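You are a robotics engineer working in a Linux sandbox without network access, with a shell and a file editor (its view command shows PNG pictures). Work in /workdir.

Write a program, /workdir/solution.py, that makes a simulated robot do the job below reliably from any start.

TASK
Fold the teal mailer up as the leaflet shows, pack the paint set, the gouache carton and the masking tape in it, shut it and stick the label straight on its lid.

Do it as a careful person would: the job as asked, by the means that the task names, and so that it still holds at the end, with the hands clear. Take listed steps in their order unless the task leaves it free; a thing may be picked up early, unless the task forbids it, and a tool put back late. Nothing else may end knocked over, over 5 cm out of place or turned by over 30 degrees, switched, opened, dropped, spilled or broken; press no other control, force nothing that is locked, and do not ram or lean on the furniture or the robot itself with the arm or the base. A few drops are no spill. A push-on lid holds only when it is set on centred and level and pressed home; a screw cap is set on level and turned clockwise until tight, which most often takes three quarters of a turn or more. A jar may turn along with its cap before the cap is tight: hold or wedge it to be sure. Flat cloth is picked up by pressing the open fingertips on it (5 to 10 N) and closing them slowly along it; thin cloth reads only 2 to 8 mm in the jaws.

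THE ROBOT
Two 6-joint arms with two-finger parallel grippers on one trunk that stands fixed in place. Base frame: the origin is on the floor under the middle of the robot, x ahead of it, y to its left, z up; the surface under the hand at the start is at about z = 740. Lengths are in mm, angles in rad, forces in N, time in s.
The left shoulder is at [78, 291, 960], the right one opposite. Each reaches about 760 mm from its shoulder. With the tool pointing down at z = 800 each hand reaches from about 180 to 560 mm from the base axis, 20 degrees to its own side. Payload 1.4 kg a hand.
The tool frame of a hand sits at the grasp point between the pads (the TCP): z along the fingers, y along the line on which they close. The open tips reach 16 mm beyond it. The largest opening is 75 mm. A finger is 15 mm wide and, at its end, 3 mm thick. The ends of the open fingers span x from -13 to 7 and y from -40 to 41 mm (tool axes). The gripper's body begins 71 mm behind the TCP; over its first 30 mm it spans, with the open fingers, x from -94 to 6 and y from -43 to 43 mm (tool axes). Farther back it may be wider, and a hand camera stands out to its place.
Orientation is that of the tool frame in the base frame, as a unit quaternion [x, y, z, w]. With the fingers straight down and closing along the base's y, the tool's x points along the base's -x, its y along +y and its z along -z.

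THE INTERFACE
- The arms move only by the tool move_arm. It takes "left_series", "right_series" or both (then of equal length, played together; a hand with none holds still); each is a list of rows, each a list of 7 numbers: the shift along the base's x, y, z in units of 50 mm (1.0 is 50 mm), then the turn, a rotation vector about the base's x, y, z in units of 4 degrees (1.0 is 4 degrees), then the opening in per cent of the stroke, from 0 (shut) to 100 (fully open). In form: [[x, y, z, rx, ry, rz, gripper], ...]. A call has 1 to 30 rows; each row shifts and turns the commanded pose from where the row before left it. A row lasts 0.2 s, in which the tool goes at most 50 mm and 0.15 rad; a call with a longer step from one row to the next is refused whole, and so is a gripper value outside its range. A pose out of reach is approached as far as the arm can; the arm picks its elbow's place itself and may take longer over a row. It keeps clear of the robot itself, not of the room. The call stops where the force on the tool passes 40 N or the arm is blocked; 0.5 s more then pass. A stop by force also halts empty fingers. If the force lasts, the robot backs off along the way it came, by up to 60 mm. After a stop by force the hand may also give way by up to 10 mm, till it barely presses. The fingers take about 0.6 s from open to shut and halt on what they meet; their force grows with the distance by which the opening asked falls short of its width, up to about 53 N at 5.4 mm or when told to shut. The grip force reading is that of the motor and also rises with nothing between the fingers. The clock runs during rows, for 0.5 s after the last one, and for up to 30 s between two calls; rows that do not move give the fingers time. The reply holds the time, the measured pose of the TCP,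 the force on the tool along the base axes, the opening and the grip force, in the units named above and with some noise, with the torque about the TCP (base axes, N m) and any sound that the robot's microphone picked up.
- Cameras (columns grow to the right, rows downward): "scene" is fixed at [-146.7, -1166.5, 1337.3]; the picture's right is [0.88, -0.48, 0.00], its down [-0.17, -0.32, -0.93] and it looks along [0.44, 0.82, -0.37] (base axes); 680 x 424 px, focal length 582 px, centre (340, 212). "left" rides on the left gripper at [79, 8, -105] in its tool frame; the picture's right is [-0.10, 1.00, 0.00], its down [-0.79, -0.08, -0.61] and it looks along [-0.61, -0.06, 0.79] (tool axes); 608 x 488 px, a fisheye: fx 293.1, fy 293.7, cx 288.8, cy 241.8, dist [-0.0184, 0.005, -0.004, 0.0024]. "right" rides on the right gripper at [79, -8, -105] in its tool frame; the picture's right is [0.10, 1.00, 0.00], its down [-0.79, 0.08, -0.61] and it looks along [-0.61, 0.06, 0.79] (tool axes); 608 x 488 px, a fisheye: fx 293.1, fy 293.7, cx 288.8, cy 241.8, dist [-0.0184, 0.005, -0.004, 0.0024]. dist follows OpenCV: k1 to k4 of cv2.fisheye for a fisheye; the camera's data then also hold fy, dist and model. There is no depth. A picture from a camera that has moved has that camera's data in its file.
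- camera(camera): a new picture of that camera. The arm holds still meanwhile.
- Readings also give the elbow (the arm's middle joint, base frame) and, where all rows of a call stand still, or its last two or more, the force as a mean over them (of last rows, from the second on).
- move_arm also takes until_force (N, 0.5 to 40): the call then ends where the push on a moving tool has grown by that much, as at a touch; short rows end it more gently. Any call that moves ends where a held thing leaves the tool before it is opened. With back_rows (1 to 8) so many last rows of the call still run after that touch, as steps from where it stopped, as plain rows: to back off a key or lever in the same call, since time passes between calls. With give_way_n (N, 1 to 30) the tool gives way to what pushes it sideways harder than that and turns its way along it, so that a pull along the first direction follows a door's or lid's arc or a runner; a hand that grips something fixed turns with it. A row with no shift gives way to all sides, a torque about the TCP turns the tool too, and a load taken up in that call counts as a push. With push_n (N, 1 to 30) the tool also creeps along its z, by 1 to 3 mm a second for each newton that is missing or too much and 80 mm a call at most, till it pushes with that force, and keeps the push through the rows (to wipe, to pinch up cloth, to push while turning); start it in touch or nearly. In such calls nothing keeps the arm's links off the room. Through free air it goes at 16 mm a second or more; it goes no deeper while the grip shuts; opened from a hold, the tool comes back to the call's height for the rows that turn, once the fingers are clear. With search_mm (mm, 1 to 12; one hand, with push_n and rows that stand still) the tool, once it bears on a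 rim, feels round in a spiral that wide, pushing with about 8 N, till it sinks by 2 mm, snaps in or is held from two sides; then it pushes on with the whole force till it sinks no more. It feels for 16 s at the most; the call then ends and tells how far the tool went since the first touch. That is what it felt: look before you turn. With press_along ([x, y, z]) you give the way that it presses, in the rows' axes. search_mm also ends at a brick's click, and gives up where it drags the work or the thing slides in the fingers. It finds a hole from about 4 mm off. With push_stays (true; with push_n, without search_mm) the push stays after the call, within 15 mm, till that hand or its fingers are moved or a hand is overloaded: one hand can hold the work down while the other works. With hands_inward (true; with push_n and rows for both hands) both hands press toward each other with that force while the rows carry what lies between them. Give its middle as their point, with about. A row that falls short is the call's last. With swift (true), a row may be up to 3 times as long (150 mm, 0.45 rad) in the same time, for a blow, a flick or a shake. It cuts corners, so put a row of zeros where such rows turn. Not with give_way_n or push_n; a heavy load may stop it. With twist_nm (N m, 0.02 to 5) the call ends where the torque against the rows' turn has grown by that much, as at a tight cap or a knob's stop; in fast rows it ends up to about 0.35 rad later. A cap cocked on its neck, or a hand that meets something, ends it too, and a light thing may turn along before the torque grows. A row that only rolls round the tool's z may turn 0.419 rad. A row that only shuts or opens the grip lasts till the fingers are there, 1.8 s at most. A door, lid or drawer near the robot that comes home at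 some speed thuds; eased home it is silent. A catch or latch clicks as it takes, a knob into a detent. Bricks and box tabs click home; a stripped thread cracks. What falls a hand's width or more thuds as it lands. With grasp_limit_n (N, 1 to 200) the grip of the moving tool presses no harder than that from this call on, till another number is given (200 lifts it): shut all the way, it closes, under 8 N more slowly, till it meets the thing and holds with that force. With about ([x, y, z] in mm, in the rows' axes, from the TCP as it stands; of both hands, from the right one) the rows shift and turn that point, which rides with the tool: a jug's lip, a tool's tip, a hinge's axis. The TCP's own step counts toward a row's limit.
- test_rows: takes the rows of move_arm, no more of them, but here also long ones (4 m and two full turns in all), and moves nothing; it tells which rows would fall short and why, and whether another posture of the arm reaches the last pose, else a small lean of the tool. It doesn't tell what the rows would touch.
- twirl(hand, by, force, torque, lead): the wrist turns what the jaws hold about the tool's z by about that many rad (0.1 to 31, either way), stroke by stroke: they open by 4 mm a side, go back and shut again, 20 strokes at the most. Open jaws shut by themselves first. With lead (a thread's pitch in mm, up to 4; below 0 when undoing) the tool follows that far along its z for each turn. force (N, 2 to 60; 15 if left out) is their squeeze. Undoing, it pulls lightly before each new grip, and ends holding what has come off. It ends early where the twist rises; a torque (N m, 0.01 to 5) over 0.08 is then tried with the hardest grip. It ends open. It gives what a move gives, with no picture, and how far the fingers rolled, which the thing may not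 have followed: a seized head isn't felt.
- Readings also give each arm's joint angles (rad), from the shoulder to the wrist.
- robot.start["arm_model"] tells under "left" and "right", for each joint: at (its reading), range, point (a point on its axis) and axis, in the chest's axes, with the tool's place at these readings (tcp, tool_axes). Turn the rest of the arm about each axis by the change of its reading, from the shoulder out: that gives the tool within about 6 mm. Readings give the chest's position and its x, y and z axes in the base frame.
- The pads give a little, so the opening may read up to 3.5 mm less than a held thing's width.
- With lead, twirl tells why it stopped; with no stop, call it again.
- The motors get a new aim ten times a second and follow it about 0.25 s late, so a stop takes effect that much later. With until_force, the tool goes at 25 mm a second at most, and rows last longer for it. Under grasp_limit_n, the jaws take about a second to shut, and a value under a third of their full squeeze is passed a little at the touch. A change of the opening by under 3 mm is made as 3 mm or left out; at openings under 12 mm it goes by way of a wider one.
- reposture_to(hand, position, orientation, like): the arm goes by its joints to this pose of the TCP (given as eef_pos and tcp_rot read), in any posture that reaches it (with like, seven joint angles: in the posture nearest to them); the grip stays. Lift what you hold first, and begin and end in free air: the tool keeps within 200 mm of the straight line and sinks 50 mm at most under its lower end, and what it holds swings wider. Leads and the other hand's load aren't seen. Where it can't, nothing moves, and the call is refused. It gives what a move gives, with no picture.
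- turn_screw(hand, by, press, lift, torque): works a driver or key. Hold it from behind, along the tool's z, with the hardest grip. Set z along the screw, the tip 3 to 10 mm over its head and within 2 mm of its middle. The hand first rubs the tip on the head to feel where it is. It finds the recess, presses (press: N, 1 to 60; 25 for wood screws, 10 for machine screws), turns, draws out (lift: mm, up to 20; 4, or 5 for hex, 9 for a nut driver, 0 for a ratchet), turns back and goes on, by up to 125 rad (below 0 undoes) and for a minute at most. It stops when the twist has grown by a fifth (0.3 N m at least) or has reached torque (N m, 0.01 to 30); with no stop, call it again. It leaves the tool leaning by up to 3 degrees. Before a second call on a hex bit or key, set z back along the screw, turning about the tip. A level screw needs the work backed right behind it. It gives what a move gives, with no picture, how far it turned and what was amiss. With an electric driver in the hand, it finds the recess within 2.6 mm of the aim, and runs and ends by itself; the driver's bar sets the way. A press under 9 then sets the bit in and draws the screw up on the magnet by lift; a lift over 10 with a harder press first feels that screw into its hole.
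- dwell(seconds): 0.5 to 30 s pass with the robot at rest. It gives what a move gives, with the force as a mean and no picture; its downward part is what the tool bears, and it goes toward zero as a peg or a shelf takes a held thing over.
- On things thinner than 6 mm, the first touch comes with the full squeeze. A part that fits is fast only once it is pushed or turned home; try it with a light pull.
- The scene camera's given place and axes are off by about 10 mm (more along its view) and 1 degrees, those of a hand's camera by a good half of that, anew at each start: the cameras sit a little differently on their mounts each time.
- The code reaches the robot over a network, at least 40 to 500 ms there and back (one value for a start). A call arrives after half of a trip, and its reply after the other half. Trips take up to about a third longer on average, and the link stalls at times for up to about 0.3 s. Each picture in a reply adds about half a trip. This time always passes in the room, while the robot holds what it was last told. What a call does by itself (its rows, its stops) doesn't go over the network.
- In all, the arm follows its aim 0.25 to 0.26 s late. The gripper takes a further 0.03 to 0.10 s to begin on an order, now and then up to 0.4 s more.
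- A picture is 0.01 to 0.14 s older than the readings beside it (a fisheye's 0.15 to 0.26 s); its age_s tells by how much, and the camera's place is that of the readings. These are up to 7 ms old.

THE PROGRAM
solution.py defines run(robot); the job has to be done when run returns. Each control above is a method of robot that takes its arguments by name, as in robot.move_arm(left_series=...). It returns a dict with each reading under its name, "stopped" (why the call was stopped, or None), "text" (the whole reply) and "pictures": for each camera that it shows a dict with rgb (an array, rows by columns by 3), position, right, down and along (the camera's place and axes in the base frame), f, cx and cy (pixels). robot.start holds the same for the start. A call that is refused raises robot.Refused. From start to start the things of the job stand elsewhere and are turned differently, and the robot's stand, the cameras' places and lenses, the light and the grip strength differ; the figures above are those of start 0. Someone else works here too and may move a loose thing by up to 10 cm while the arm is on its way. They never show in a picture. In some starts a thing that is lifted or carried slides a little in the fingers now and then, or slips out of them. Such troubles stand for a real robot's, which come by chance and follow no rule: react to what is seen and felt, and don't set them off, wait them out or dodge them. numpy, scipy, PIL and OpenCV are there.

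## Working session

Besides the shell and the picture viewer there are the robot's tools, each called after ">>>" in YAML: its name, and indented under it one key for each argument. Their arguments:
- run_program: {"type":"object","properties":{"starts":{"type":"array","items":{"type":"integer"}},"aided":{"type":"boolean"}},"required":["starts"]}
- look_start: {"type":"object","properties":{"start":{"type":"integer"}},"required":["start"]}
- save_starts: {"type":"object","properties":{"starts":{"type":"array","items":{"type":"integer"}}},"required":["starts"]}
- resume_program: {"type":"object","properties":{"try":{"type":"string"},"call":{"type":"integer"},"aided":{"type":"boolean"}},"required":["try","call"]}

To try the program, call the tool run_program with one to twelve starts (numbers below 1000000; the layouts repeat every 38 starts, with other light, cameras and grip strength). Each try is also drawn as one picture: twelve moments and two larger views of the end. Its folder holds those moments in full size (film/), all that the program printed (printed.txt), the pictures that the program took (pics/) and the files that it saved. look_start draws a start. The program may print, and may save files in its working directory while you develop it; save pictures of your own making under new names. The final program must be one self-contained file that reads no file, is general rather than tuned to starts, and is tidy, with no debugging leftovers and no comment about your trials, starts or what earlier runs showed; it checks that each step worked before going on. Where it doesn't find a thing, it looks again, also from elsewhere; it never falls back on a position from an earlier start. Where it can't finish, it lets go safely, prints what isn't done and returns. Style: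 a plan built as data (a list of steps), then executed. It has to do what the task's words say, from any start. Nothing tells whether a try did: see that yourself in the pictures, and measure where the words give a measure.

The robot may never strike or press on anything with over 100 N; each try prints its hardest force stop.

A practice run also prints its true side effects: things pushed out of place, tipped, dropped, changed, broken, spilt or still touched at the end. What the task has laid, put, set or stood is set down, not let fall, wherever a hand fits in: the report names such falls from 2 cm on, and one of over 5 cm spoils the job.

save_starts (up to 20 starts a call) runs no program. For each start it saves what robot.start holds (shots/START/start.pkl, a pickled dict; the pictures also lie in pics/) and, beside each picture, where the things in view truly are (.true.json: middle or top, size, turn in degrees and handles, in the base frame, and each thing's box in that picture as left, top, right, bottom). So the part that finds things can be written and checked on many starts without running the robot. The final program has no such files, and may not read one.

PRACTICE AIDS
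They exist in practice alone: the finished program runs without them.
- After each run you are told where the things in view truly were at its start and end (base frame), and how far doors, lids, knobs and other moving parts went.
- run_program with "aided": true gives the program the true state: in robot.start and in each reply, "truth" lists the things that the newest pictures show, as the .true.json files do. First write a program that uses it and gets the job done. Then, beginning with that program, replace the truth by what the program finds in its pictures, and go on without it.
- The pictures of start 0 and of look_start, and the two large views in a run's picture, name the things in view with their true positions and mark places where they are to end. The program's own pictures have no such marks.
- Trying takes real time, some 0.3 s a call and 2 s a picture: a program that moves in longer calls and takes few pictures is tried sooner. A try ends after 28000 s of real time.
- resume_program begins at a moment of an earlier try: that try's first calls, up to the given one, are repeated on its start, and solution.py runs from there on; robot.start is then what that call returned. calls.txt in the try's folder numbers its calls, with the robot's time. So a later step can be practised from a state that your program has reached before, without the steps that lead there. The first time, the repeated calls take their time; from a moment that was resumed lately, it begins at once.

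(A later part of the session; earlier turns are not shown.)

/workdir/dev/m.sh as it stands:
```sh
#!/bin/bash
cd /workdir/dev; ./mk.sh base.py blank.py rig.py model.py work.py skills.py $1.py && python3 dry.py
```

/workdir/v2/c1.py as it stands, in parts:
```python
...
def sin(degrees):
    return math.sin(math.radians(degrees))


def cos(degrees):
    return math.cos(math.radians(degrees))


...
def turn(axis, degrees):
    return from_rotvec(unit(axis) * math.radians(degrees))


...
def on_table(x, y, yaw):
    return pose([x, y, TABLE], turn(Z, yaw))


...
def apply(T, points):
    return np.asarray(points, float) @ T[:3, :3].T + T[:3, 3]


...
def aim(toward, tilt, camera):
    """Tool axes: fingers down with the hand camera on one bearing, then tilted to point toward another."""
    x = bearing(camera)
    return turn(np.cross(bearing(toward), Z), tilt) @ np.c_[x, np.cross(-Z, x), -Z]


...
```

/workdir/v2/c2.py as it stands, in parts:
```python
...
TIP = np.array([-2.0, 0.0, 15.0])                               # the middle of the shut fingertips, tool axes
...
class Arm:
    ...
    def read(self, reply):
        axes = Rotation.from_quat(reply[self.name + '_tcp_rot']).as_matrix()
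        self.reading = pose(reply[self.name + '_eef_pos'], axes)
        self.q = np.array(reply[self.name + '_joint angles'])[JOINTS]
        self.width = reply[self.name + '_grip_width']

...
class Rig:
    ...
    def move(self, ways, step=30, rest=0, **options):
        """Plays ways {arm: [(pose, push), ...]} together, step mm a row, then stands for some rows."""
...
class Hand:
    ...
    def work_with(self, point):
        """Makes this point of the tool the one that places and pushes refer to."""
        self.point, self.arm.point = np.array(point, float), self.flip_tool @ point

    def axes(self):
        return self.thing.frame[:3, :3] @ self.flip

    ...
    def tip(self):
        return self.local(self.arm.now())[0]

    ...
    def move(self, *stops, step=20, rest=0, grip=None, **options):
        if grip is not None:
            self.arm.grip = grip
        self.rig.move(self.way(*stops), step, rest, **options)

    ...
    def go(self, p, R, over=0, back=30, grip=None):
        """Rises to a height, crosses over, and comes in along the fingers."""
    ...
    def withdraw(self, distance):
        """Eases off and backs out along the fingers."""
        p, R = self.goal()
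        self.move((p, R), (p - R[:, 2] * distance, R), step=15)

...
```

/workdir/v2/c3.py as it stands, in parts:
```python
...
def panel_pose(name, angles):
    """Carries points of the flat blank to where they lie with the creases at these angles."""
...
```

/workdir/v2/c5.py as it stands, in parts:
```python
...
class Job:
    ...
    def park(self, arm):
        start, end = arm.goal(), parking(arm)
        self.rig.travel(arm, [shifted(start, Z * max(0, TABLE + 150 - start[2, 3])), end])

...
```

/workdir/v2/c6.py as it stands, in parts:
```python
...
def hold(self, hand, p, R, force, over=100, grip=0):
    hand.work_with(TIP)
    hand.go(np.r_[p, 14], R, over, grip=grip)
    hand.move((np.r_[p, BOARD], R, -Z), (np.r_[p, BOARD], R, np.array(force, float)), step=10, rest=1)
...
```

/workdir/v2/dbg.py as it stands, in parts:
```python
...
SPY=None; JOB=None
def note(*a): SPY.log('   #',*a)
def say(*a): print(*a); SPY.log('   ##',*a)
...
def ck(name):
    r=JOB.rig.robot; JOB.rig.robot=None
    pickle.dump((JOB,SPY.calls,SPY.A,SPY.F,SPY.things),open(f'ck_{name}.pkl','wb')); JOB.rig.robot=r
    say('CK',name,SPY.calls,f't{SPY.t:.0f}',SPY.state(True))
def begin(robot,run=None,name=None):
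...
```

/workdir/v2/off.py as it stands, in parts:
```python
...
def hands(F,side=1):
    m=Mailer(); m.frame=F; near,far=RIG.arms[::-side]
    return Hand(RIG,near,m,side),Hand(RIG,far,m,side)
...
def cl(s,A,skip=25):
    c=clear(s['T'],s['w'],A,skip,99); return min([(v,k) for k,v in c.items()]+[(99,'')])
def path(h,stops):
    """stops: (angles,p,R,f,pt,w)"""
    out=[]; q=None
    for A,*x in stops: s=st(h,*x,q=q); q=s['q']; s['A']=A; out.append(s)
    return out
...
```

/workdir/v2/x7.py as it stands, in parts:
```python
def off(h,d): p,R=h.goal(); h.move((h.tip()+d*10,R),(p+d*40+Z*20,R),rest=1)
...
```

```bash
cd /workdir/v2; cat dbg.py dry.py drypatch.py lib.py m.sh t.sh off.py p.py; cat x6.py x5.py
```

```text
# ================================================================ development harness
import sys,types,pickle,glob,traceback,os,time
np.set_printoptions(precision=1,suppress=True,linewidth=200)
NAMES={'front wall':'front','back wall':'back','lid':'lid','tuck flap':'flap'}
for s_,n_ in {1:'right',-1:'left'}.items():
    for k_,v_ in {'front ear':'front ear','back ear':'back ear','lid wing':'wing','outer wall':'outer','wall top':'top','inner wall':'inner'}.items(): NAMES[n_+' '+k_]=(v_,s_)
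def short(n): return n[:2] if isinstance(n,str) else ''.join(w[0] for w in n[0].split()).upper()+('r' if n[1]>0 else 'l')
HAND_BALLS=np.array([[-4,0,0,10],[-14,0,-22,22],[-25,0,-48,32],[-62,0,-58,24],[-18,20,-85,26],[-18,-20,-85,26],[-70,20,-85,26],[-70,-20,-85,26],[-44,0,-125,32],[-44,0,-166,36],[75,0,-115,22],[45,0,-125,12],[15,0,-125,12]],float)
GUARD=np.array([[0,-3,-4,7,8],[0,-86,-5,-57,11],[0,-2,28,-58,9],[0,-2,-28,-58,9],[0,-38,-6,-132,19],[0,-89,35,-71,7],[0,-85,-38,-86,8],[0,-43,0,-162,34],[0,91,0,-118,7],[0,48,0,-117,7],
  [1,34,-3,-13,29],[2,-1,9,-1,49],[2,-9,-42,71,23],[2,-17,-39,12,26],[1,-30,2,-4,31],[3,-3,7,-10,47],[3,-4,8,22,44],[3,-2,-32,65,32],[3,0,-27,107,37],[3,-12,-30,142,38],[3,-24,-32,178,39],[3,0,0,224,46],[3,-11,3,266,56],[3,-41,-45,212,49]],float)
def _axes(z,x):
    z=unit(z); x=unit(x-z*(x@z)); return np.c_[x,np.cross(z,x),z]
def gap(A,B): return (norm(A[:,None,:3]-B[None,:,:3],axis=2)-A[:,None,3]-B[None,:,3]).min()
def guard(a,q):
    T,P,A=a.nominal(q); F=np.array([T,pose(P[4],_axes(A[5],A[4])),pose(P[3],_axes(A[4],A[3])),pose(P[3],_axes(P[2]-P[3],A[3]))])[GUARD[:,0].astype(int)]
    return np.c_[np.einsum('kij,kj->ki',F[:,:3,:3],GUARD[:,1:4])+F[:,:3,3],GUARD[:,4]]
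def balls(a,q,real=True):
    T=a.actual(q)[0] if real else a.nominal(q)[0]
    return np.c_[apply(T,HAND_BALLS[:,:3]),HAND_BALLS[:,3]]
def hand_points(w):
    P=[]
    for z,x0,t in zip(*[np.interp(np.linspace(15,-57,19),[-57,-40,-20,0,15],v) for v in ([-57,-40,-20,0,15],[-100,-58,-39,-20,-8],[22,16,9,5,3])]):
        for x in np.linspace(x0,5,max(3,int((5-x0)/8))):
            for s in (1,-1): P+=[(x,s*w/2,z),(x,s*(w/2+t),z)]
    P+=[(x,y,z) for x in np.linspace(-94,6,9) for y in np.linspace(-43,43,7) for z in (-63,-90)]
    P+=[(-44+30*math.cos(a),30*math.sin(a),z) for a in np.arange(8)*math.pi/4 for z in (-110,-140,-170,-195)]
    P+=[(x,y,z) for x in (62,88) for y in (-22,0,22) for z in (-98,-130)]
    return np.array(P,float)
from scipy.spatial import cKDTree
import functools
@functools.lru_cache(None)
def cloud(w):
    P=list(hand_points(w))+[(x,y,z) for x in np.linspace(-94,6,11) for y in np.linspace(-43,43,10) for z in (-63,-76,-89,-102) if z in (-63,-102) or x in (-94,6) or abs(y)==43]
    P+=[(x,y,-122) for x in range(0,70,10) for y in (-10,10)]+[(x,y,z) for x in (62,75,88) for y in (-22,-11,0,11,22) for z in (-98,-114,-130)]
    P+=[(-44+33*cos(a),33*sin(a),z) for a in range(0,360,24) for z in range(-110,-200,-12)]
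    P=np.array(P,float); return P,cKDTree(P)
def apart(A,wa,B,wb):
    return cloud(5*round(wa/5))[1].query(apply(inv(A)@B,cloud(5*round(wb/5))[0]),distance_upper_bound=60)[0].min().clip(0,60)-3
def panel_gap(P,angles,name):
    L=apply(inv(panel_pose(name,angles)),P); a=np.array(PANELS[name][3],float); d=np.roll(a,-1,0)-a; r=L[:,None,:2]-a
    t=np.clip((r*d).sum(2)/(d*d).sum(1),0,1); e=norm(r-t[...,None]*d,axis=2).min(1)
    cross=((r[...,1]<0)!=(r[...,1]<d[:,1]))&(r[...,0]<d[:,0]*r[...,1]/(d[:,1]+1e-9)); e[cross.sum(1)%2==1]=0
    return np.hypot(e,np.maximum(np.abs(L[:,2]-1.5)-1.5,0))
def clear(T,w,angles,skip=25,below=12):
    H=hand_points(w); P=apply(T,H[H[:,2]<15-skip])
    d={short(n):panel_gap(P,angles,n).min() for n in PANELS}; d['table']=P[:,2].min()
    return {n:round(v) for n,v in sorted(d.items(),key=lambda t:t[1])[:3] if v<below}
class Spy:
    def __init__(s,robot):
        s.robot=robot; s.start=robot.start; s.calls=0; s.A={}; s.F=None; s.things={}; s.shown={}; s.t=0; s.see(robot.start); s.file=open('trace.txt','w'); s.warn={}; s.pics=[]; s.sounds=[]
    def see(s,r):
        s.t=r.get('time',s.t); s.last=r
        for t in r.get('truth') or []:
            n=t['name'].replace('teal mailer ',''); s.things[n]=t
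            if n in NAMES and 'now' in t: s.A[NAMES[n]]=t['now']
            if n=='teal mailer': s.F=t
    def state(s,full=False):
        d={short(n):round(v) for n,v in s.A.items()}
        if s.F: d['@']=(*[round(c) for c in s.F['centre']],round(s.F['yaw']),round(s.F.get('tilt',0)))
        o=' '.join(f'{k}={v}'.replace(' ','') for k,v in d.items() if (v if full else v!=s.shown.get(k,0))); s.shown=d; return o
    def log(s,*a): print(*a,file=s.file,flush=True)
    def __getattr__(s,name):
        def call(**kw):
            r=getattr(s.robot,name)(**kw); s.calls+=1; s.see(r); return r
        return call
SPY=None; JOB=None
def note(*a): SPY.log('   #',*a)
def say(*a): print(*a); SPY.log('   ##',*a)
_row=Arm.row; _send=Rig.send; _look=Rig.look
def row(a,T,push):
    r=_row(a,T,push); a.__dict__.setdefault('_rows',[]).append((a.target,a.target+a.bend)); return r
def send(g,rows,options):
    n=max(map(len,rows.values())); Q=[a.__dict__.pop('_rows',None) or [(a.target,a.target+a.bend)]*n for a in g.arms]; w=[]
    gs=min(apart(*[v for a,q in zip(g.arms,Q) for v in (a.actual(q[i][0])[0],a.grip)]) for i in range(n)); gc=min(gap(*(guard(a,q[i][1]) for a,q in zip(g.arms,Q))) for i in range(n))
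    if gs<10 or gc<10: w.append(f'GAP{gs:.0f}/{gc:.0f}')
    for a,q in zip(g.arms,Q):
        if a.name+'_series' not in rows: continue
        qc=np.array([x[1] for x in q]); lim=np.minimum(qc-a.limits[0],a.limits[1]-qc).min(0)
        if lim.min()<.02: w.append(f'{a.name[0]}JOINT{lim.argmin()}')
        B=np.concatenate([balls(a,x,False) for x in qc])
        if ((B[:,0]-B[:,3]<165)&(B[:,2]-B[:,3]<860)).any(): w.append(a.name[0]+'BODY')
    try: _send(g,rows,options)
    except Trouble as e: w.append('STOP '+str(e)); raise
    finally:
        F=JOB.mailer.frame if JOB.mailer.frame is not None else np.eye(4); o=[]
        for a in g.arms:
            if a.name+'_series' not in rows: continue
            T=inv(F)@a.now(); p=apply(T,a.point); e=p-apply(inv(F)@a.goal(),a.point); f=F[:3,:3].T@a.push
            i=lambda v:','.join(f'{x:.0f}' for x in v)
            o.append(f'{a.name[0].upper()} {i(p)} e{i(e)}'+(f' f{i(f)}' if norm(f) else '')+f' w{a.width:.0f}')
            c=clear(T,a.width,SPY.A or JOB.mailer.angles,below=4)
            if c: o.append('!'+','.join(c))
        snd=[l for l in SPY.last['text'].split('\n') if 'sound' in l.lower() or 'heard' in l.lower()]
        SPY.log(SPY.calls,*o,'|',SPY.state(),*w,*snd)
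        if w: SPY.warn[SPY.calls]=w
def look(g,a):
    p=_look(g,a); SPY.pics.append(dict(call=SPY.calls,arm=a.name,data=dict(p.__dict__),A=dict(SPY.A),F=SPY.F,frame=JOB.mailer.frame,angles=dict(JOB.mailer.angles),things=dict(SPY.things),tools={b.name:(b.now(),b.width) for b in g.arms})); return p
Arm.row=row; Rig.send=send; Rig.look=look
_m=types.ModuleType('sol'); sys.modules['sol']=_m
for _k,_v in list(globals().items()):
    if isinstance(_v,type) and _v.__module__==Arm.__module__ and _v is not Arm: setattr(_m,_k,_v); _v.__module__='sol'
_m.Arm=Arm; Arm.__module__='sol'
def ck(name):
    r=JOB.rig.robot; JOB.rig.robot=None
    pickle.dump((JOB,SPY.calls,SPY.A,SPY.F,SPY.things),open(f'ck_{name}.pkl','wb')); JOB.rig.robot=r
    say('CK',name,SPY.calls,f't{SPY.t:.0f}',SPY.state(True))
def begin(robot,run=None,name=None):
    global SPY,JOB
    SPY=Spy(robot)
    if run:
        JOB,SPY.calls,SPY.A,SPY.F,SPY.things=pickle.load(open(glob.glob(f'/workdir/runs/{run}_*/ck_{name}.pkl')[0],'rb')); JOB.rig.robot=SPY; SPY.state()
        if 'DRY' in globals(): robot.bind(JOB); SPY.A={}
    else:
        JOB=Job(SPY)
        if 'DRY' in globals(): robot.bind(JOB)
    return JOB
def run(robot):
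    try: experiment(robot)
    except Trouble as e: say('TROUBLE',e)
    except Exception: say(traceback.format_exc()[-900:])
    finally:
        if SPY:
            say('END',SPY.calls,f't{SPY.t:.0f}',SPY.state(True),list(SPY.warn.items())[:8]); pickle.dump(SPY.pics,open('pics.pkl','wb'))
"""Kinematic dry run of ../solution.py"""
import sys,os,pickle,numpy as np
src=open('/workdir/solution.py').read(); ns={'__name__':'solx'}
os.makedirs('/tmp/dry',exist_ok=True); os.chdir('/tmp/dry')
exec(compile(src,'/workdir/solution.py','exec'),ns); ns['DRY']=True
Rot=ns['Rotation']; st=pickle.load(open('/workdir/shots/11/start.pkl','rb')); st.pop('truth',None)
class Mock:
    start=st; t=0
    def bind(s,job): s.g=job.rig
    def reply(s):
        r=dict(time=round(s.t,1),stopped=None,text='',truth=[],pictures=st['pictures'])
        for a in s.g.arms:
            h=a.name; q=a.target+a.bend*ns['FLEX']/(1+ns['FLEX']); T=a.nominal(q)[0]
            r[h+'_eef_pos']=T[:3,3]; r[h+'_tcp_rot']=Rot.from_matrix(T[:3,:3]).as_quat(); r[h+'_joint angles']=np.insert(q,2,0)
            r[h+'_grip_width']=a.grip; r[h+'_force']=[0,0,0]; r[h+'_grip_force']=0; r[h+'_ft_torque']=[0,0,0]
        return r
    def move_arm(s,left_series=None,right_series=None,**kw):
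        s.t+=.7+.2*len(left_series or right_series); return s.reply()
    def camera(s,camera): return s.reply()
    def dwell(s,seconds): return s.reply()
exec(open('/workdir/v2/drypatch.py').read(),ns)
ns['run'](Mock())
def _vb(self,arm,picture):
    self.mailer.frame=on_table(424,25,-67); self.survey.views.append((arm,arm.q,None,0,np.zeros(6)))
Job.view_blank=_vb
Job.sight=lambda s,*a,**k:None
import glob,pickle,json,sys,time
for _f in ('c1','c2','c3'): exec(open(f'/workdir/v2/{_f}.py').read())
np.set_printoptions(precision=1,suppress=True,linewidth=200)
def start(s): return pickle.load(open(f'/workdir/shots/{s}/start.pkl','rb'))
def truth(s):
    T={}
    for c in ('scene','left','right'):
        for t in json.load(open(f'/workdir/shots/{s}/pics/000_{c}.true.json'))['things']: T[t['name']]=t
    return T
def sheet(ims,n,fn='/tmp/m.png'):
    H=max(i.shape[0] for i in ims); W=max(i.shape[1] for i in ims)
    ims=[cv2.copyMakeBorder(np.ascontiguousarray(i),0,H-i.shape[0],0,W-i.shape[1],0) for i in ims]
    while len(ims)%n: ims.append(ims[0]*0)
    cv2.imwrite(fn,np.vstack([np.hstack(ims[i:i+n]) for i in range(0,len(ims),n)])[...,::-1])
#!/bin/bash
cd /workdir/v2; cat c[0-9].py dbg.py $1.py > ../solution.py; [ -z "$2" ] && python3 dry.py
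#!/bin/bash
# t.sh [from-call [to-call]] : trace of the newest run
d=$(ls -d /workdir/runs/* | tail -1); awk -v a=${1:-0} -v b=${2:-99999} '/^[0-9]/{n=$1} n>=a&&n<=b&&!/##/' $d/trace.txt
import glob,pickle,json,sys,time,os
os.makedirs('/tmp/dry',exist_ok=True); os.chdir('/tmp/dry')
for _f in sorted(glob.glob('/workdir/v2/c[0-9].py'))+['/workdir/v2/dbg.py']: exec(compile(open(_f).read(),_f,'exec'))
def load(run,name): return pickle.load(open(glob.glob(f'/workdir/runs/{run}_*/ck_{name}.pkl')[0],'rb'))[0]
def pics(run):
    out=pickle.load(open(glob.glob(f'/workdir/runs/{run}_*/pics.pkl')[0],'rb'))
    for d in out: d['p']=Picture.__new__(Picture); d['p'].__dict__.update(d['data'])
    return out
def start(s): return pickle.load(open(f'/workdir/shots/{s}/start.pkl','rb'))
def truth(s):
    T={}
    for c in ('scene','left','right'):
        for t in json.load(open(f'/workdir/shots/{s}/pics/000_{c}.true.json'))['things']: T[t['name']]=t
    return T
def sheet(ims,n,fn='/tmp/m.png'):
    H=max(i.shape[0] for i in ims); W=max(i.shape[1] for i in ims)
    ims=[cv2.copyMakeBorder(np.ascontiguousarray(i),0,H-i.shape[0],0,W-i.shape[1],0) for i in ims]
    while len(ims)%n: ims.append(ims[0]*0)
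    cv2.imwrite(fn,np.vstack([np.hstack(ims[i:i+n]) for i in range(0,len(ims),n)])[...,::-1])
import itertools
ST=start(13); RIG=Rig(type('R',(),{'start':ST}))
def hands(F,side=1):
    m=Mailer(); m.frame=F; near,far=RIG.arms[::-side]
    return Hand(RIG,near,m,side),Hand(RIG,far,m,side)
def st(h,p,R,f=(0,0,0),pt=TIP,w=0,q=None):
    """margin, balls, guard, body gap, tool pose in the (mirrored) mailer frame, q"""
    a=h.arm; h.work_with(pt); T=h.pose(np.array(p,float),R); q,e=a.solve(T,a.rest if q is None else q)
    qc=q+a.point_jacobian(q).T@(h.axes()@np.array(f,float))*(1+FLEX)/STIFFNESS
    m=-e/100 if e>1 else min(min((x-a.limits[0]).min(),(a.limits[1]-x).min(),x[2]-.45) for x in (q,qc))
    B=balls(a,qc); body=np.where(B[:,2]-B[:,3]<860,B[:,0]-B[:,3]-168,99).min()
    return dict(m=m,B=balls(a,q),G=guard(a,qc),body=body,T=pose(np.array(p,float)-R@pt,R),q=q,w=w)
def cl(s,A,skip=25):
    c=clear(s['T'],s['w'],A,skip,99); return min([(v,k) for k,v in c.items()]+[(99,'')])
def path(h,stops):
    """stops: (angles,p,R,f,pt,w)"""
    out=[]; q=None
    for A,*x in stops: s=st(h,*x,q=q); q=s['q']; s['A']=A; out.append(s)
    return out
def report(P,skip=25): return dict(m=round(min(s['m'] for s in P),2),body=round(min(s['body'] for s in P)),cl=[cl(s,s['A'],skip) for s in P])
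def pair(s,P): return min(apart(s['T'],s['w'],x['T'],x['w']) for x in P),min(gap(s['G'],x['G']) for x in P)
def search(cases,p,f,tilts=(0,15,30,45,55),towards=range(0,360,20),cams=range(0,360,45),n=6,pt=TIP,w=0,skip=25):
    """cases: (hand, path of the other hand)"""
    out=[]
    for tilt in tilts:
        for to in (towards if tilt else [0]):
            for cam in cams:
                R=aim(to,tilt,to+cam); s=dict(T=pose(np.array(p,float)-R@pt,R),w=w)
                c=min(cl(s,x['A'],skip) for x in cases[0][1][::2]+cases[0][1][-1:])
                if c[0]<3: continue
                r=[]
                for h,P in cases:
                    s=st(h,p,R,f,pt,w); r.append((s['m'],s['body'],*pair(s,P)))
                    if s['m']<.08: break
                r=np.min(r,0)
                if r[0]>=.08: out.append((min(r[1]+10,r[2],r[3],c[0]+8,40)+10*min(r[0],.5),(to,tilt,(to+cam)%360),r.round(2).tolist(),c))
    for x in sorted(out,key=lambda x:-x[0])[:n]: print(round(x[0]),x[1],'m%.2f body%.0f gap%.0f guard%.0f'%tuple(x[2]),x[3])
def face(name,A,x,r,off=-3):
    """a point off the outer face of a panel (flat coordinates) and its normal"""
    P=panel_pose(name,A); return apply(P,[x,r,off]),P[:3,2]
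import sys
exec(open('/workdir/v2/off.py').read())
run=sys.argv[1]; P=pics(run); sel=eval(sys.argv[2]) if len(sys.argv)>2 else range(len(P))
crop=eval(sys.argv[3]) if len(sys.argv)>3 else None
ims=[P[i]['p'].rgb for i in sel]
if crop: ims=[cv2.resize(i[crop[1]:crop[3],crop[0]:crop[2]],None,fx=crop[4],fy=crop[4],interpolation=cv2.INTER_CUBIC) for i in ims]
sheet(ims,min(len(ims),int(sys.argv[4]) if len(sys.argv)>4 else 2)); print([P[i]['call'] for i in sel])
def off(h): p,R=h.goal(); h.move((h.tip()+[10,0,0],R),(p+[40,0,20],R),rest=1)
def experiment(robot):
    j=begin(robot,'054','s2'); near,far=j.hands(1); j.hold(far,[-10,0],aim(0,45,270),[2,0,-20])
    j.prise(near,[208,0],0,[93.2,0],270,8,45); off(near); ck('side')
    far.withdraw(15); j.hold(far,[-10,-40],aim(0,45,270),[2,0,-20],over=0)
    j.prise(near,[141.9,-80],0,[89.9,-80],270,7,60); off(near); ck('fear')
    far.withdraw(15); j.hold(far,[-10,40],aim(0,45,270),[2,0,-20],over=0)
    j.prise(near,[141.9,80],0,[89.9,80],270,5,60); off(near); ck('bear')
    j.park(far.arm); near,far=j.hands(-1); j.hold(far,[-10,0],aim(0,45,270),[2,0,-20])
    j.prise(near,[208,0],0,[93.2,0],270,5,45); off(near); ck('side2')
def experiment(robot):
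    j=begin(robot,'054','s2'); near,far=j.hands(1); j.hold(far,[20,35],aim(340,50,250),[0,-2,-22])
    h=near; edge=np.array([36,-111,0.]); n=-Y; wd=70
    for tilt,along,P in ((4,0,6),(10,0,6),(4,25,6),(20,0,6),(4,-12,6),(4,0,9)):
        R=turn(X,tilt)@aim(180,along,0)
        h.work_with([5 if along>0 else -8 if along<0 else -2,np.sign(R[:,1]@n)*wd/2,15])
        h.go(edge+n*9+Z*12,R,40,grip=wd)
        h.move((edge+n*8,R,-4*Z),(edge,R,-3*n-4*Z),(edge,R,-6*n-4*Z),step=4,rest=1)
        h.push(-P*n-3*Z); s=h.tip(); out=[]
        for lift in np.arange(0,12,1.):
            h.move((s+Z*SPY.A.get('front',0),R,-P*n+Z*lift)); p=h.tip(); out.append(round(SPY.A.get('front',0),1))
            if p[1]-s[1]>8: break
        say(tilt,along,P,s,out)
        h.move((edge+n*10+Z*20,R))
    ck('pried')
```

>>> resume_program:
  try: "054_start11"
  call: 65
  aided: true

```text
start 11: the program ran to its end; ended at 221 s after 31 calls; force stops 0; side effects: pc mailer is still touched; picture: runs/058_start11/film.png
truly, at the start (base frame, mm): teal mailer middle [424.0, 25.0, 741.0], turned -67.0 degrees; paint set middle [518.0, 330.0, 750.0], turned 20.0 degrees; teal mailer inside top [428.0, 27.0, 743.0], turned -67.0 degrees; gouache carton middle [405.0, 340.0, 751.0], turned 161.0 degrees; masking tape middle [441.0, 507.0, 749.0], turned 161.0 degrees; label middle [473.0, -305.0, 815.0], turned -85.0 degrees; teal mailer left inner wall middle [353.0, 193.0, 741.0], turned to 0.0 degrees (shut 90.0, open 0.0); sienna watercolour pan middle [393.0, -558.0, 752.0], turned -91.0 degrees; teal mailer left wall top middle [365.0, 165.0, 741.0], turned to 0.0 degrees (shut 90.0, open 0.0); teal mailer left outer wall middle [377.0, 136.0, 741.0],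 turned to -0.0 degrees (shut 90.0, open 0.0); lime watercolour pan middle [457.0, -557.0, 752.0], turned -84.0 degrees; rose watercolour pan middle [393.0, -603.0, 752.0], turned -90.0 degrees; teal mailer left front ear middle [303.0, 98.0, 741.0], turned to -0.0 degrees (shut 90.0, open 0.0); label feeder middle [523.0, -301.0, 777.0], turned -85.0 degrees; teal mailer left back ear middle [455.0, 163.0, 741.0], turned to 0.0 degrees (shut 90.0, open 0.0); grey watercolour pan middle [457.0, -605.0, 752.0], turned -93.0 degrees
truly, at the end (base frame, mm): teal mailer middle [381.0, -31.0, 741.0], turned 3.0 degrees; paint set middle [518.0, 330.0, 750.0], turned 20.0 degrees; teal mailer inside top [380.0, -27.0, 743.0], turned 3.0 degrees; gouache carton middle [405.0, 340.0, 751.0], turned 161.0 degrees; masking tape middle [441.0, 507.0, 749.0], turned 161.0 degrees; label middle [473.0, -305.0, 815.0], turned -85.0 degrees; teal mailer front wall middle [386.0, -115.0, 744.0], turned to 4.3 degrees (shut 90.0, open 0.0); teal mailer back wall middle [376.0, 53.0, 741.0], turned to -0.0 degrees (shut 90.0, open 0.0); teal mailer right outer wall middle [501.0, -24.0, 742.0], turned to 0.1 degrees (shut 90.0, open 0.0); teal mailer right front ear middle [500.0, -107.0, 743.0], turned to 0.0 degrees (shut 90.0, open 0.0); teal mailer right wall top middle [532.0, -23.0, 742.0], turned to 0.2 degrees (shut 90.0, open 0.0); teal mailer right back ear middle [490.0, 58.0, 742.0], turned to 0.1 degrees (shut 90.0, open 0.0); teal mailer left outer wall middle [260.0, -39.0, 742.0], turned to 0.0 degrees (shut 90.0, open 0.0); teal mailer left front ear middle [271.0, -121.0, 743.0], turned to 0.1 degrees (shut 90.0, open 0.0); teal mailer right inner wall middle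 [563.0, -21.0, 742.0], turned to 0.0 degrees (shut 90.0, open 0.0); teal mailer left back ear middle [261.0, 44.0, 742.0], turned to 0.1 degrees (shut 90.0, open 0.0)
truly, parts that move: teal mailer left inner wall turns from 90 (shut) to 0 (open) degrees: 0 at the start, 0 to 0 on the way, 0 at the end; teal mailer left wall top turns from 90 (shut) to 0 (open) degrees: 0 at the start, 0 to 0.1 on the way, 0.1 at the end; teal mailer left outer wall turns from 90 (shut) to 0 (open) degrees: -0 at the start, -0 to 0.9 on the way, 0 at the end; teal mailer left front ear turns from 90 (shut) to 0 (open) degrees: -0 at the start, -0 to 0.1 on the way, 0.1 at the end; teal mailer left back ear turns from 90 (shut) to 0 (open) degrees: 0 at the start, 0 to 0.1 on the way, 0.1 at the end; teal mailer right inner wall turns from 90 (shut) to 0 (open) degrees: 0 at the start, 0 to 0 on the way, 0 at the end; teal mailer right front ear turns from 90 (shut) to 0 (open) degrees: -0 at the start, -0 to 0.5 on the way, 0 at the end; teal mailer right wall top turns from 90 (shut) to 0 (open) degrees: 0.3 at the start, 0.2 to 0.7 on the way, 0.2 at the end
sight 171 [380.2 -32.5] 3.4 {} | @=(381,-31,742,3,0)
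CK w 87 t198 @=(381,-31,742,3,0)
CK held 90 t206 @=(381,-31,741,3,0)
CK front 96 t221 fr=4 @=(381,-31,741,3,0)
END 96 t221 fr=4 @=(381,-31,741,3,0) []
```

```bash
cd /workdir/v2; ./t.sh; ls ../runs/058_start11 ../runs/058_start11/film; cat ../start0/pics/000_scene.json | head -50
```

```text
66 L -159,70,43 e0,2,3 w0 | 
67 R 158,-69,39 e-1,-0,-1 w0 | 
68 L -158,68,2 e1,-1,2 f0,0,-2 w0 R 159,-71,2 e0,-2,2 f0,0,-2 w0 | 
69 L -142,61,2 e4,2,2 f3,-1,-2 w0 R 150,-65,2 e4,-6,2 f-3,1,-2 w0 | Ol=0 @=(399,1,742,-88,0)
70 L -125,-62,3 e-4,18,3 f3,1,-2 w0 R 178,14,3 e6,-20,3 f-3,-1,-2 w0 | @=(376,-22,742,-51,0)
71 L -118,-81,3 e-4,16,3 f3,2,-2 w0 R 175,29,3 e12,-24,2 f-3,-2,-2 w0 | @=(373,-24,742,-45,0)
72 L -118,-84,4 e-2,11,3 f3,2,-2 w0 R 169,40,3 e10,-17,2 f-3,-2,-2 w0 | @=(378,-21,741,-42,0)
73 L -118,-85,3 e1,6,3 f3,2,-2 w0 R 169,41,3 e7,-11,2 f-3,-2,-2 w0 | @=(378,-21,742,-42,0)
74 L -135,-80,50 e2,1,0 w0 R 191,38,49 e2,2,-1 w0 | @=(380,-20,742,-43,0)
75 L -96,232,42 e1,2,2 w0 | 
76 R 160,-68,41 e2,0,1 w0 | 
77 L -97,229,1 e-0,-1,1 f0,0,-2 w0 R 160,-71,1 e2,-2,1 f0,0,-2 w0 | 
78 L -84,218,2 e0,-3,2 f2,-3,-2 w0 R 150,-61,3 e4,-2,2 f-2,3,-2 w0 | Tr=1 @=(378,-26,742,-43,0)
79 L -195,100,3 e8,11,3 f3,-0,-2 w0 R 163,36,5 e6,-18,2 f-3,0,-2 w0 | Tr=0 @=(371,-44,742,-5,0)
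80 L -198,88,3 e14,10,3 f3,-0,-2 w0 R 163,39,6 e12,-32,2 f-3,0,-2 w0 | @=(370,-47,742,-2,0)
81 L -200,88,4 e18,9,4 f3,0,-2 w0 R 162,43,6 e18,-42,2 f-3,-0,-2 w0 | @=(371,-46,742,-2,0)
82 L -214,85,3 e9,6,3 f3,0,-2 w0 R 151,83,6 e12,-13,3 f-3,-0,-2 w0 | @=(386,-28,742,5,0)
83 L -218,86,52 e2,-0,2 w0 R 177,54,53 e5,-2,0 w0 | @=(381,-31,742,3,0)
84 L -107,367,208 e1,1,3 w0 | 
85 R -1,-42,127 e-1,-2,-3 w0 | 
87 R -125,-292,207 e1,-1,2 w0 | 
88 L 21,1,33 e-3,-0,0 w0 | 
89 L 24,-23,16 e0,-1,2 w0 | 
90 L 24,-26,10 e0,-4,7 f-0,-5,-22 w0 | @=(381,-31,741,3,0)
91 R 24,-127,40 e-2,-2,-0 w35 | 
92 R 25,-122,9 e-1,-1,-1 w35 | 
93 R 26,-109,3 e-0,2,3 f0,5,-3 w36 | 
94 R 26,-110,3 e-0,1,3 f0,14,-3 w36 | 
95 R 30,-59,53 e4,22,5 f0,4,0 w35 | fr=4
96 R 25,-122,68 e-1,-1,0 w35 | 
../runs/058_start11:
calls.txt
ck_front.pkl
ck_held.pkl
ck_w.pkl
film
film.png
pics
pics.pkl
printed.txt
solution.py
trace.txt

../runs/058_start11/film:
00_149s.png
01_159s.png
02_159s.png
03_167s.png
04_177s.png
05_177s.png
06_188s.png
07_188s.png
08_202s.png
09_214s.png
10_214s.png
11_221s.png
{"position": [-146.7, -1166.5, 1337.3], "right": [0.8795, -0.4759, 0.0], "down": [-0.1739, -0.3214, -0.9308], "along": [0.443, 0.8187, -0.3654], "f": 582.5, "cx": 340.0, "cy": 212.0, "age_s": 0.079}
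```

View /workdir/runs/058_start11/film.png

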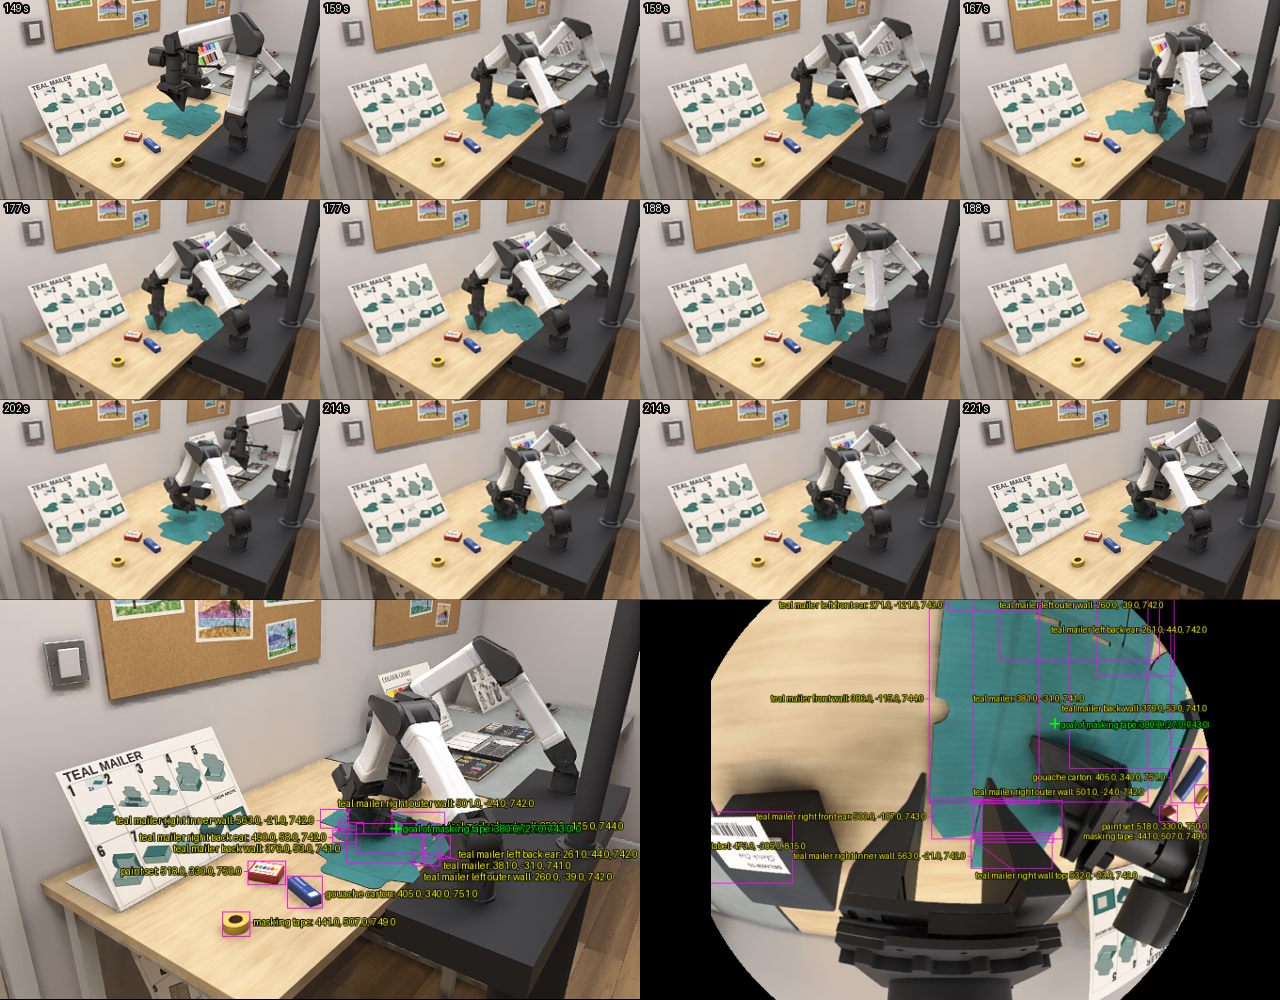

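```bash
cd /workdir/v2; cat > x8.py <<'E'
def wall(a,r,x=26): return apply(panel_pose('front',{'front':a}),[x,-56.5-r,1.5])
def experiment(robot):
    j=begin(robot,'058','front'); h,L=j.hands(1); w=20
    def R(a): return aim(90,90-a,180)
    def nrm(a): return np.array([0,sin(a),cos(a)])
    def inw(a): return np.array([0,cos(a),-sin(a)])
    R0=R(45); h.work_with([-2,np.sign(R0[:,1]@-Y)*w/2,15])
    h.go(np.array([26,-121,12.]),R0,40,grip=w)
    h.move(([26,-121,2],R0,-2*Z),([26,-109,2],R0,3*Y-2*Z),([26,-109,2],R0,7*Y-Z),step=4,rest=1)
    for a in (10,20,32,45):
        h.move((wall(a,51),R0,nrm(a)*min(8,a/2)+inw(a)*5),step=5)
    h.move((wall(45,34),R0,nrm(45)*7+inw(45)*4),step=5,rest=1)
    h.work_with(TIP)
    h.move((wall(45,34),R0,nrm(45)*7),grip=0,step=5,rest=4)
    ck('pinched')
    L.withdraw(40); j.park(L.arm)
    for A in ((60,75,90),(105,120),(135,150),(155,)):
        h.move(*[(wall(a,34),R(a),-6*Z) for a in A],step=10,rest=1)
    h.move(*[(wall(a,34),R(a),-2*Z) for a in (135,120,105,90,80)],step=10,rest=1)
    h.move((wall(80,34),R(80)),grip=20,rest=3); h.withdraw(50)
    ck('up')
E
./m.sh x8; cat /tmp/dry/trace.txt
```

```text
CK pinched 105 t15 @=(381,-31,741,3,0)
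TROUBLE the right hand cannot reach [406. -61. 782.]
END 109 t28 @=(381,-31,741,3,0) []
97 R 26,-142,33 e0,0,0 w20 | 
98 R 26,-121,12 e0,0,0 w20 | 
99 R 26,-109,2 e0,-0,-0 f0,7,-1 w20 | 
100 R 26,-107,10 e-0,-0,0 f-0,6,4 w20 | 
101 R 26,-104,19 e-0,-0,0 f0,7,6 w20 | 
102 R 26,-100,29 e0,0,0 f0,8,4 w20 | 
103 R 26,-93,38 e0,0,-0 f0,9,2 w20 | 
104 R 26,-81,26 e0,0,0 f0,8,2 w20 | 
105 R 26,-81,26 e-0,-0,-0 f-0,5,5 w0 | 
   ## CK pinched 105 t15 @=(381,-31,741,3,0)
106 L 24,9,29 e0,0,0 w0 | 
107 L -86,368,205 e0,0,0 w0 | 
108 R 26,-57,35 e0,0,0 f0,0,-6 w0 | 
109 R 26,-40,31 e0,0,0 f0,0,-6 w0 | 
   ## TROUBLE the right hand cannot reach [406. -61. 782.]
   ## END 109 t28 @=(381,-31,741,3,0) []
```

```bash
cd /workdir/v2; cat > /tmp/a.py <<'E'
exec(open('/workdir/v2/off.py').read())
def wall(a,r,x=26): return apply(panel_pose('front',{'front':a}),[x,-56.5-r,1.5])
for F in [(380,-31,0),(400,30,0),(330,-31,0),(400,-60,0),(380,-31,20),(400,30,20)]:
    h,L=hands(on_table(*F))
    for x in (26,-26):
      for along in (0,15,30,45):
        P=path(h,[({'front':a},wall(a,34,x),turn(X,90-a)@aim(0,along,180),(0,0,-6),TIP,0) for a in (45,70,90,110,130,145,155)])
        print(F,x,along,[round(s['m'],2) for s in P],round(min(s['body'] for s in P)),cl(P[-1],P[-1]['A'],45))
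E
python3 /tmp/a.py
```

```text
(380, -31, 0) 26 0 [np.float64(0.76), np.float64(0.92), np.float64(0.65), np.float64(0.25), np.float64(-0.26), np.float64(-0.61), np.float64(-0.84)] 95 (7, 'BEr')
(380, -31, 0) 26 15 [np.float64(0.85), np.float64(1.02), np.float64(1.01), np.float64(0.64), np.float64(0.1), np.float64(-0.3), np.float64(-0.53)] 84 (5, 'ba')
(380, -31, 0) 26 30 [np.float64(0.57), np.float64(0.73), np.float64(0.97), np.float64(0.94), np.float64(0.55), np.float64(0.03), np.float64(-0.21)] 64 (3, 'ba')
(380, -31, 0) 26 45 [np.float64(0.31), np.float64(0.51), np.float64(0.73), np.float64(0.77), np.float64(0.54), np.float64(0.39), np.float64(0.26)] 42 (-2, 'table')
(380, -31, 0) -26 0 [np.float64(0.76), np.float64(1.06), np.float64(0.77), np.float64(0.4), np.float64(-0.1), np.float64(-0.48), np.float64(-0.74)] 55 (7, 'ba')
(380, -31, 0) -26 15 [np.float64(0.62), np.float64(0.79), np.float64(1.05), np.float64(0.71), np.float64(0.21), np.float64(-0.21), np.float64(-0.47)] 40 (5, 'ba')
(380, -31, 0) -26 30 [np.float64(0.35), np.float64(0.53), np.float64(0.8), np.float64(0.92), np.float64(0.54), np.float64(0.08), np.float64(-0.19)] 13 (3, 'ba')
(380, -31, 0) -26 45 [np.float64(0.08), np.float64(0.33), np.float64(0.58), np.float64(0.73), np.float64(0.54), np.float64(0.42), np.float64(0.12)] -7 (-2, 'table')
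(400, 30, 0) 26 0 [np.float64(0.79), np.float64(0.85), np.float64(0.46), np.float64(-0.26), np.float64(-0.82), np.float64(-1.27), np.float64(-1.6)] 99 (7, 'BEr')
(400, 30, 0) 26 15 [np.float64(0.93), np.float64(1.22), np.float64(0.86), np.float64(0.37), np.float64(-0.5), np.float64(-1.01), np.float64(-1.37)] 99 (5, 'ba')
(400, 30, 0) 26 30 [np.float64(0.72), np.float64(0.95), np.float64(1.2), np.float64(0.79), np.float64(0.08), np.float64(-0.68), np.float64(-1.05)] 84 (3, 'ba')
(400, 30, 0) 26 45 [np.float64(0.43), np.float64(0.73), np.float64(1.0), np.float64(0.75), np.float64(0.53), np.float64(0.11), np.float64(-0.47)] 63 (-2, 'table')
(400, 30, 0) -26 0 [np.float64(0.8), np.float64(1.0), np.float64(0.63), np.float64(0.11), np.float64(-0.43), np.float64(-0.81), np.float64(-1.06)] 58 (7, 'ba')
(400, 30, 0) -26 15 [np.float64(0.75), np.float64(1.0), np.float64(0.95), np.float64(0.49), np.float64(-0.15), np.float64(-0.53), np.float64(-0.77)] 47 (5, 'ba')
(400, 30, 0) -26 30 [np.float64(0.51), np.float64(0.75), np.float64(1.07), np.float64(0.82), np.float64(0.22), np.float64(-0.24), np.float64(-0.47)] 33 (3, 'ba')
(400, 30, 0) -26 45 [np.float64(0.27), np.float64(0.57), np.float64(0.86), np.float64(0.72), np.float64(0.54), np.float64(0.11), np.float64(-0.16)] 14 (-2, 'table')
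(330, -31, 0) 26 0 [np.float64(0.76), np.float64(1.05), np.float64(0.77), np.float64(0.4), np.float64(-0.11), np.float64(-0.49), np.float64(-0.74)] 56 (7, 'BEr')
(330, -31, 0) 26 15 [np.float64(0.62), np.float64(0.8), np.float64(1.06), np.float64(0.71), np.float64(0.21), np.float64(-0.22), np.float64(-0.47)] 41 (5, 'ba')
(330, -31, 0) 26 30 [np.float64(0.36), np.float64(0.54), np.float64(0.8), np.float64(0.92), np.float64(0.54), np.float64(0.07), np.float64(-0.19)] 15 (3, 'ba')
(330, -31, 0) 26 45 [np.float64(0.09), np.float64(0.34), np.float64(0.59), np.float64(0.73), np.float64(0.54), np.float64(0.42), np.float64(0.12)] -5 (-2, 'table')
(330, -31, 0) -26 0 [np.float64(0.71), np.float64(0.87), np.float64(0.87), np.float64(0.5), np.float64(0.03), np.float64(-0.38), np.float64(-0.65)] 14 (7, 'ba')
(330, -31, 0) -26 15 [np.float64(0.4), np.float64(0.59), np.float64(0.87), np.float64(0.74), np.float64(0.26), np.float64(-0.15), np.float64(-0.42)] -5 (5, 'ba')
(330, -31, 0) -26 30 [np.float64(0.16), np.float64(0.36), np.float64(0.66), np.float64(0.91), np.float64(0.5), np.float64(0.07), np.float64(-0.19)] -36 (3, 'ba')
(330, -31, 0) -26 45 [np.float64(-0.1), np.float64(0.19), np.float64(0.47), np.float64(0.7), np.float64(0.55), np.float64(0.34), np.float64(0.02)] -54 (-2, 'table')
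(400, -60, 0) 26 0 [np.float64(0.75), np.float64(0.86), np.float64(0.63), np.float64(0.28), np.float64(-0.21), np.float64(-0.54), np.float64(-0.76)] 99 (7, 'BEr')
(400, -60, 0) 26 15 [np.float64(0.81), np.float64(1.07), np.float64(1.01), np.float64(0.69), np.float64(0.21), np.float64(-0.21), np.float64(-0.43)] 99 (5, 'ba')
(400, -60, 0) 26 30 [np.float64(0.64), np.float64(0.76), np.float64(0.97), np.float64(0.96), np.float64(0.68), np.float64(0.24), np.float64(-0.1)] 83 (3, 'ba')
(400, -60, 0) 26 45 [np.float64(0.39), np.float64(0.52), np.float64(0.71), np.float64(0.81), np.float64(0.55), np.float64(0.38), np.float64(0.28)] 61 (-2, 'table')
(400, -60, 0) -26 0 [np.float64(0.75), np.float64(1.0), np.float64(0.77), np.float64(0.44), np.float64(-0.04), np.float64(-0.4), np.float64(-0.65)] 76 (7, 'ba')
(400, -60, 0) -26 15 [np.float64(0.71), np.float64(0.83), np.float64(1.05), np.float64(0.77), np.float64(0.32), np.float64(-0.11), np.float64(-0.36)] 62 (5, 'ba')
(400, -60, 0) -26 30 [np.float64(0.42), np.float64(0.55), np.float64(0.77), np.float64(0.94), np.float64(0.68), np.float64(0.25), np.float64(-0.07)] 32 (3, 'ba')
(400, -60, 0) -26 45 [np.float64(0.17), np.float64(0.33), np.float64(0.54), np.float64(0.77), np.float64(0.54), np.float64(0.4), np.float64(0.32)] 11 (-2, 'table')
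(380, -31, 20) 26 0 [np.float64(0.55), np.float64(0.64), np.float64(0.56), np.float64(0.35), np.float64(-0.06), np.float64(-0.32), np.float64(-0.5)] 88 (7, 'BEr')
(380, -31, 20) 26 15 [np.float64(0.73), np.float64(1.1), np.float64(1.0), np.float64(0.84), np.float64(0.54), np.float64(0.15), np.float64(-0.13)] 80 (5, 'ba')
(380, -31, 20) 26 30 [np.float64(0.77), np.float64(0.94), np.float64(1.01), np.float64(1.04), np.float64(0.71), np.float64(0.48), np.float64(0.35)] 68 (3, 'ba')
(380, -31, 20) 26 45 [np.float64(0.67), np.float64(0.65), np.float64(0.72), np.float64(0.85), np.float64(0.66), np.float64(0.44), np.float64(0.3)] 63 (-2, 'table')
(380, -31, 20) -26 0 [np.float64(0.72), np.float64(0.8), np.float64(0.72), np.float64(0.53), np.float64(0.2), np.float64(-0.15), np.float64(-0.36)] 48 (7, 'ba')
(380, -31, 20) -26 15 [np.float64(0.73), np.float64(1.02), np.float64(1.1), np.float64(0.94), np.float64(0.64), np.float64(0.29), np.float64(-0.03)] 35 (5, 'ba')
(380, -31, 20) -26 30 [np.float64(0.72), np.float64(0.7), np.float64(0.78), np.float64(0.94), np.float64(0.69), np.float64(0.49), np.float64(0.37)] 20 (3, 'ba')
(380, -31, 20) -26 45 [np.float64(0.45), np.float64(0.43), np.float64(0.5), np.float64(0.65), np.float64(0.62), np.float64(0.4), np.float64(0.27)] 16 (-2, 'table')
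(400, 30, 20) 26 0 [np.float64(0.5), np.float64(0.49), np.float64(0.22), np.float64(-0.17), np.float64(-0.57), np.float64(-0.96), np.float64(-1.29)] 99 (7, 'BEr')
(400, 30, 20) 26 15 [np.float64(0.77), np.float64(1.01), np.float64(0.84), np.float64(0.58), np.float64(-0.18), np.float64(-0.54), np.float64(-0.89)] 86 (5, 'ba')
(400, 30, 20) 26 30 [np.float64(0.86), np.float64(1.15), np.float64(1.28), np.float64(1.02), np.float64(0.7), np.float64(0.34), np.float64(-0.12)] 84 (3, 'ba')
(400, 30, 20) 26 45 [np.float64(0.73), np.float64(0.86), np.float64(0.97), np.float64(0.94), np.float64(0.63), np.float64(0.42), np.float64(0.29)] 83 (-2, 'table')
(400, 30, 20) -26 0 [np.float64(0.75), np.float64(0.72), np.float64(0.56), np.float64(0.26), np.float64(-0.18), np.float64(-0.47), np.float64(-0.67)] 56 (7, 'ba')
(400, 30, 20) -26 15 [np.float64(0.77), np.float64(1.16), np.float64(0.98), np.float64(0.74), np.float64(0.34), np.float64(-0.1), np.float64(-0.31)] 48 (5, 'ba')
(400, 30, 20) -26 30 [np.float64(0.84), np.float64(0.9), np.float64(1.04), np.float64(1.0), np.float64(0.69), np.float64(0.49), np.float64(0.17)] 39 (3, 'ba')
(400, 30, 20) -26 45 [np.float64(0.57), np.float64(0.63), np.float64(0.75), np.float64(0.9), np.float64(0.6), np.float64(0.4), np.float64(0.27)] 36 (-2, 'table')
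```

```bash
cd /workdir/v2; cat > x8.py <<'E'
def wall(a,r,x=26): return apply(panel_pose('front',{'front':a}),[x,-56.5-r,0])
def nrm(a): return np.array([0,sin(a),cos(a)])
def inw(a): return np.array([0,cos(a),-sin(a)])
def experiment(robot):
    j=begin(robot,'058','front'); h,L=j.hands(1); w=20
    L.withdraw(15); j.hold(L,[24,16],aim(270,50,180),[0,-5,-25],over=0)
    R0=aim(90,45,180); h.work_with([-2,np.sign(R0[:,1]@-Y)*w/2,15])
    h.go(np.array([26,-121,12.]),R0,40,grip=w)
    h.move(([26,-121,2],R0,-2*Z),([26,-109,2],R0,3*Y-2*Z),([26,-109,2],R0,7*Y-Z),step=4,rest=1)
    for a,r in ((10,50),(20,50),(32,48),(45,44)):
        h.move((wall(a,r),R0,nrm(a)*min(8,a/3)+inw(a)*5),step=5)
    ck('under')
    give=h.axes().T@h.arm.give()@h.axes(); say(give); f=8
    for a in (55,70,85,100,115,130,145,160,170,175):
        d=nrm(a); p=wall(a,42); h.move((p,R0,d*f),step=5); lag=(p-h.tip())@d
        note(a,round(f,1),round(lag,1),SPY.last['right_force'])
        f=min(25,f+np.clip(lag/(d@give@d),-2,3))
    ck('flat')
    h.move((wall(170,42),R0),*[(wall(a,42),R0) for a in (140,110,80)],([26,-110,60],R0),step=10,rest=2)
    ck('up')
E
./m.sh x8; cat /tmp/dry/trace.txt | grep -v '^   #'
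```

```text
CK under 107 t20 @=(381,-31,741,3,0)
[[ 7.5 -0.5  0.9]
 [-0.5  3.8  1.9]
 [ 0.9  1.9  4. ]]
CK flat 117 t33 @=(381,-31,741,3,0)
CK up 118 t37 @=(381,-31,741,3,0)
END 118 t37 @=(381,-31,741,3,0) []
97 L 24,-11,13 e0,0,0 w0 | 
98 L 24,39,33 e0,0,0 w0 | 
99 L 24,16,14 e0,0,0 w0 | 
100 L 24,16,3 e-0,0,0 f-0,-5,-25 w0 | 
101 R 26,-142,33 e0,0,0 w20 | 
102 R 26,-121,12 e0,0,0 w20 | 
103 R 26,-109,2 e0,-0,-0 f0,7,-1 w20 | 
104 R 26,-106,9 e0,0,0 f-0,6,2 w20 | 
105 R 26,-104,17 e0,0,0 f-0,7,5 w20 | 
106 R 26,-98,26 e0,0,0 f0,8,4 w20 | 
107 R 26,-89,32 e0,0,0 f0,9,2 w20 | 
 [-0.5  3.8  1.9]
 [ 0.9  1.9  4. ]]
108 R 26,-82,35 e0,0,0 f0,7,5 w20 | 
109 R 26,-72,40 e0,0,0 f0,8,3 w20 | 
110 R 26,-62,43 e0,0,0 f0,8,1 w20 | 
111 R 26,-51,43 e0,0,0 f-0,8,-1 w20 | 
112 R 26,-40,40 e-0,0,0 f0,7,-3 w20 | 
113 R 26,-31,35 e0,0,0 f-0,6,-5 w20 | 
114 R 26,-23,27 e-0,-0,0 f0,5,-7 w20 | 
115 R 26,-18,17 e0,0,0 f0,3,-8 w20 | 
116 R 26,-15,10 e0,0,0 f0,1,-8 w20 | 
117 R 26,-15,7 e0,-0,0 f0,1,-8 w20 | 
118 R 26,-110,60 e0,0,0 w20 | 
```

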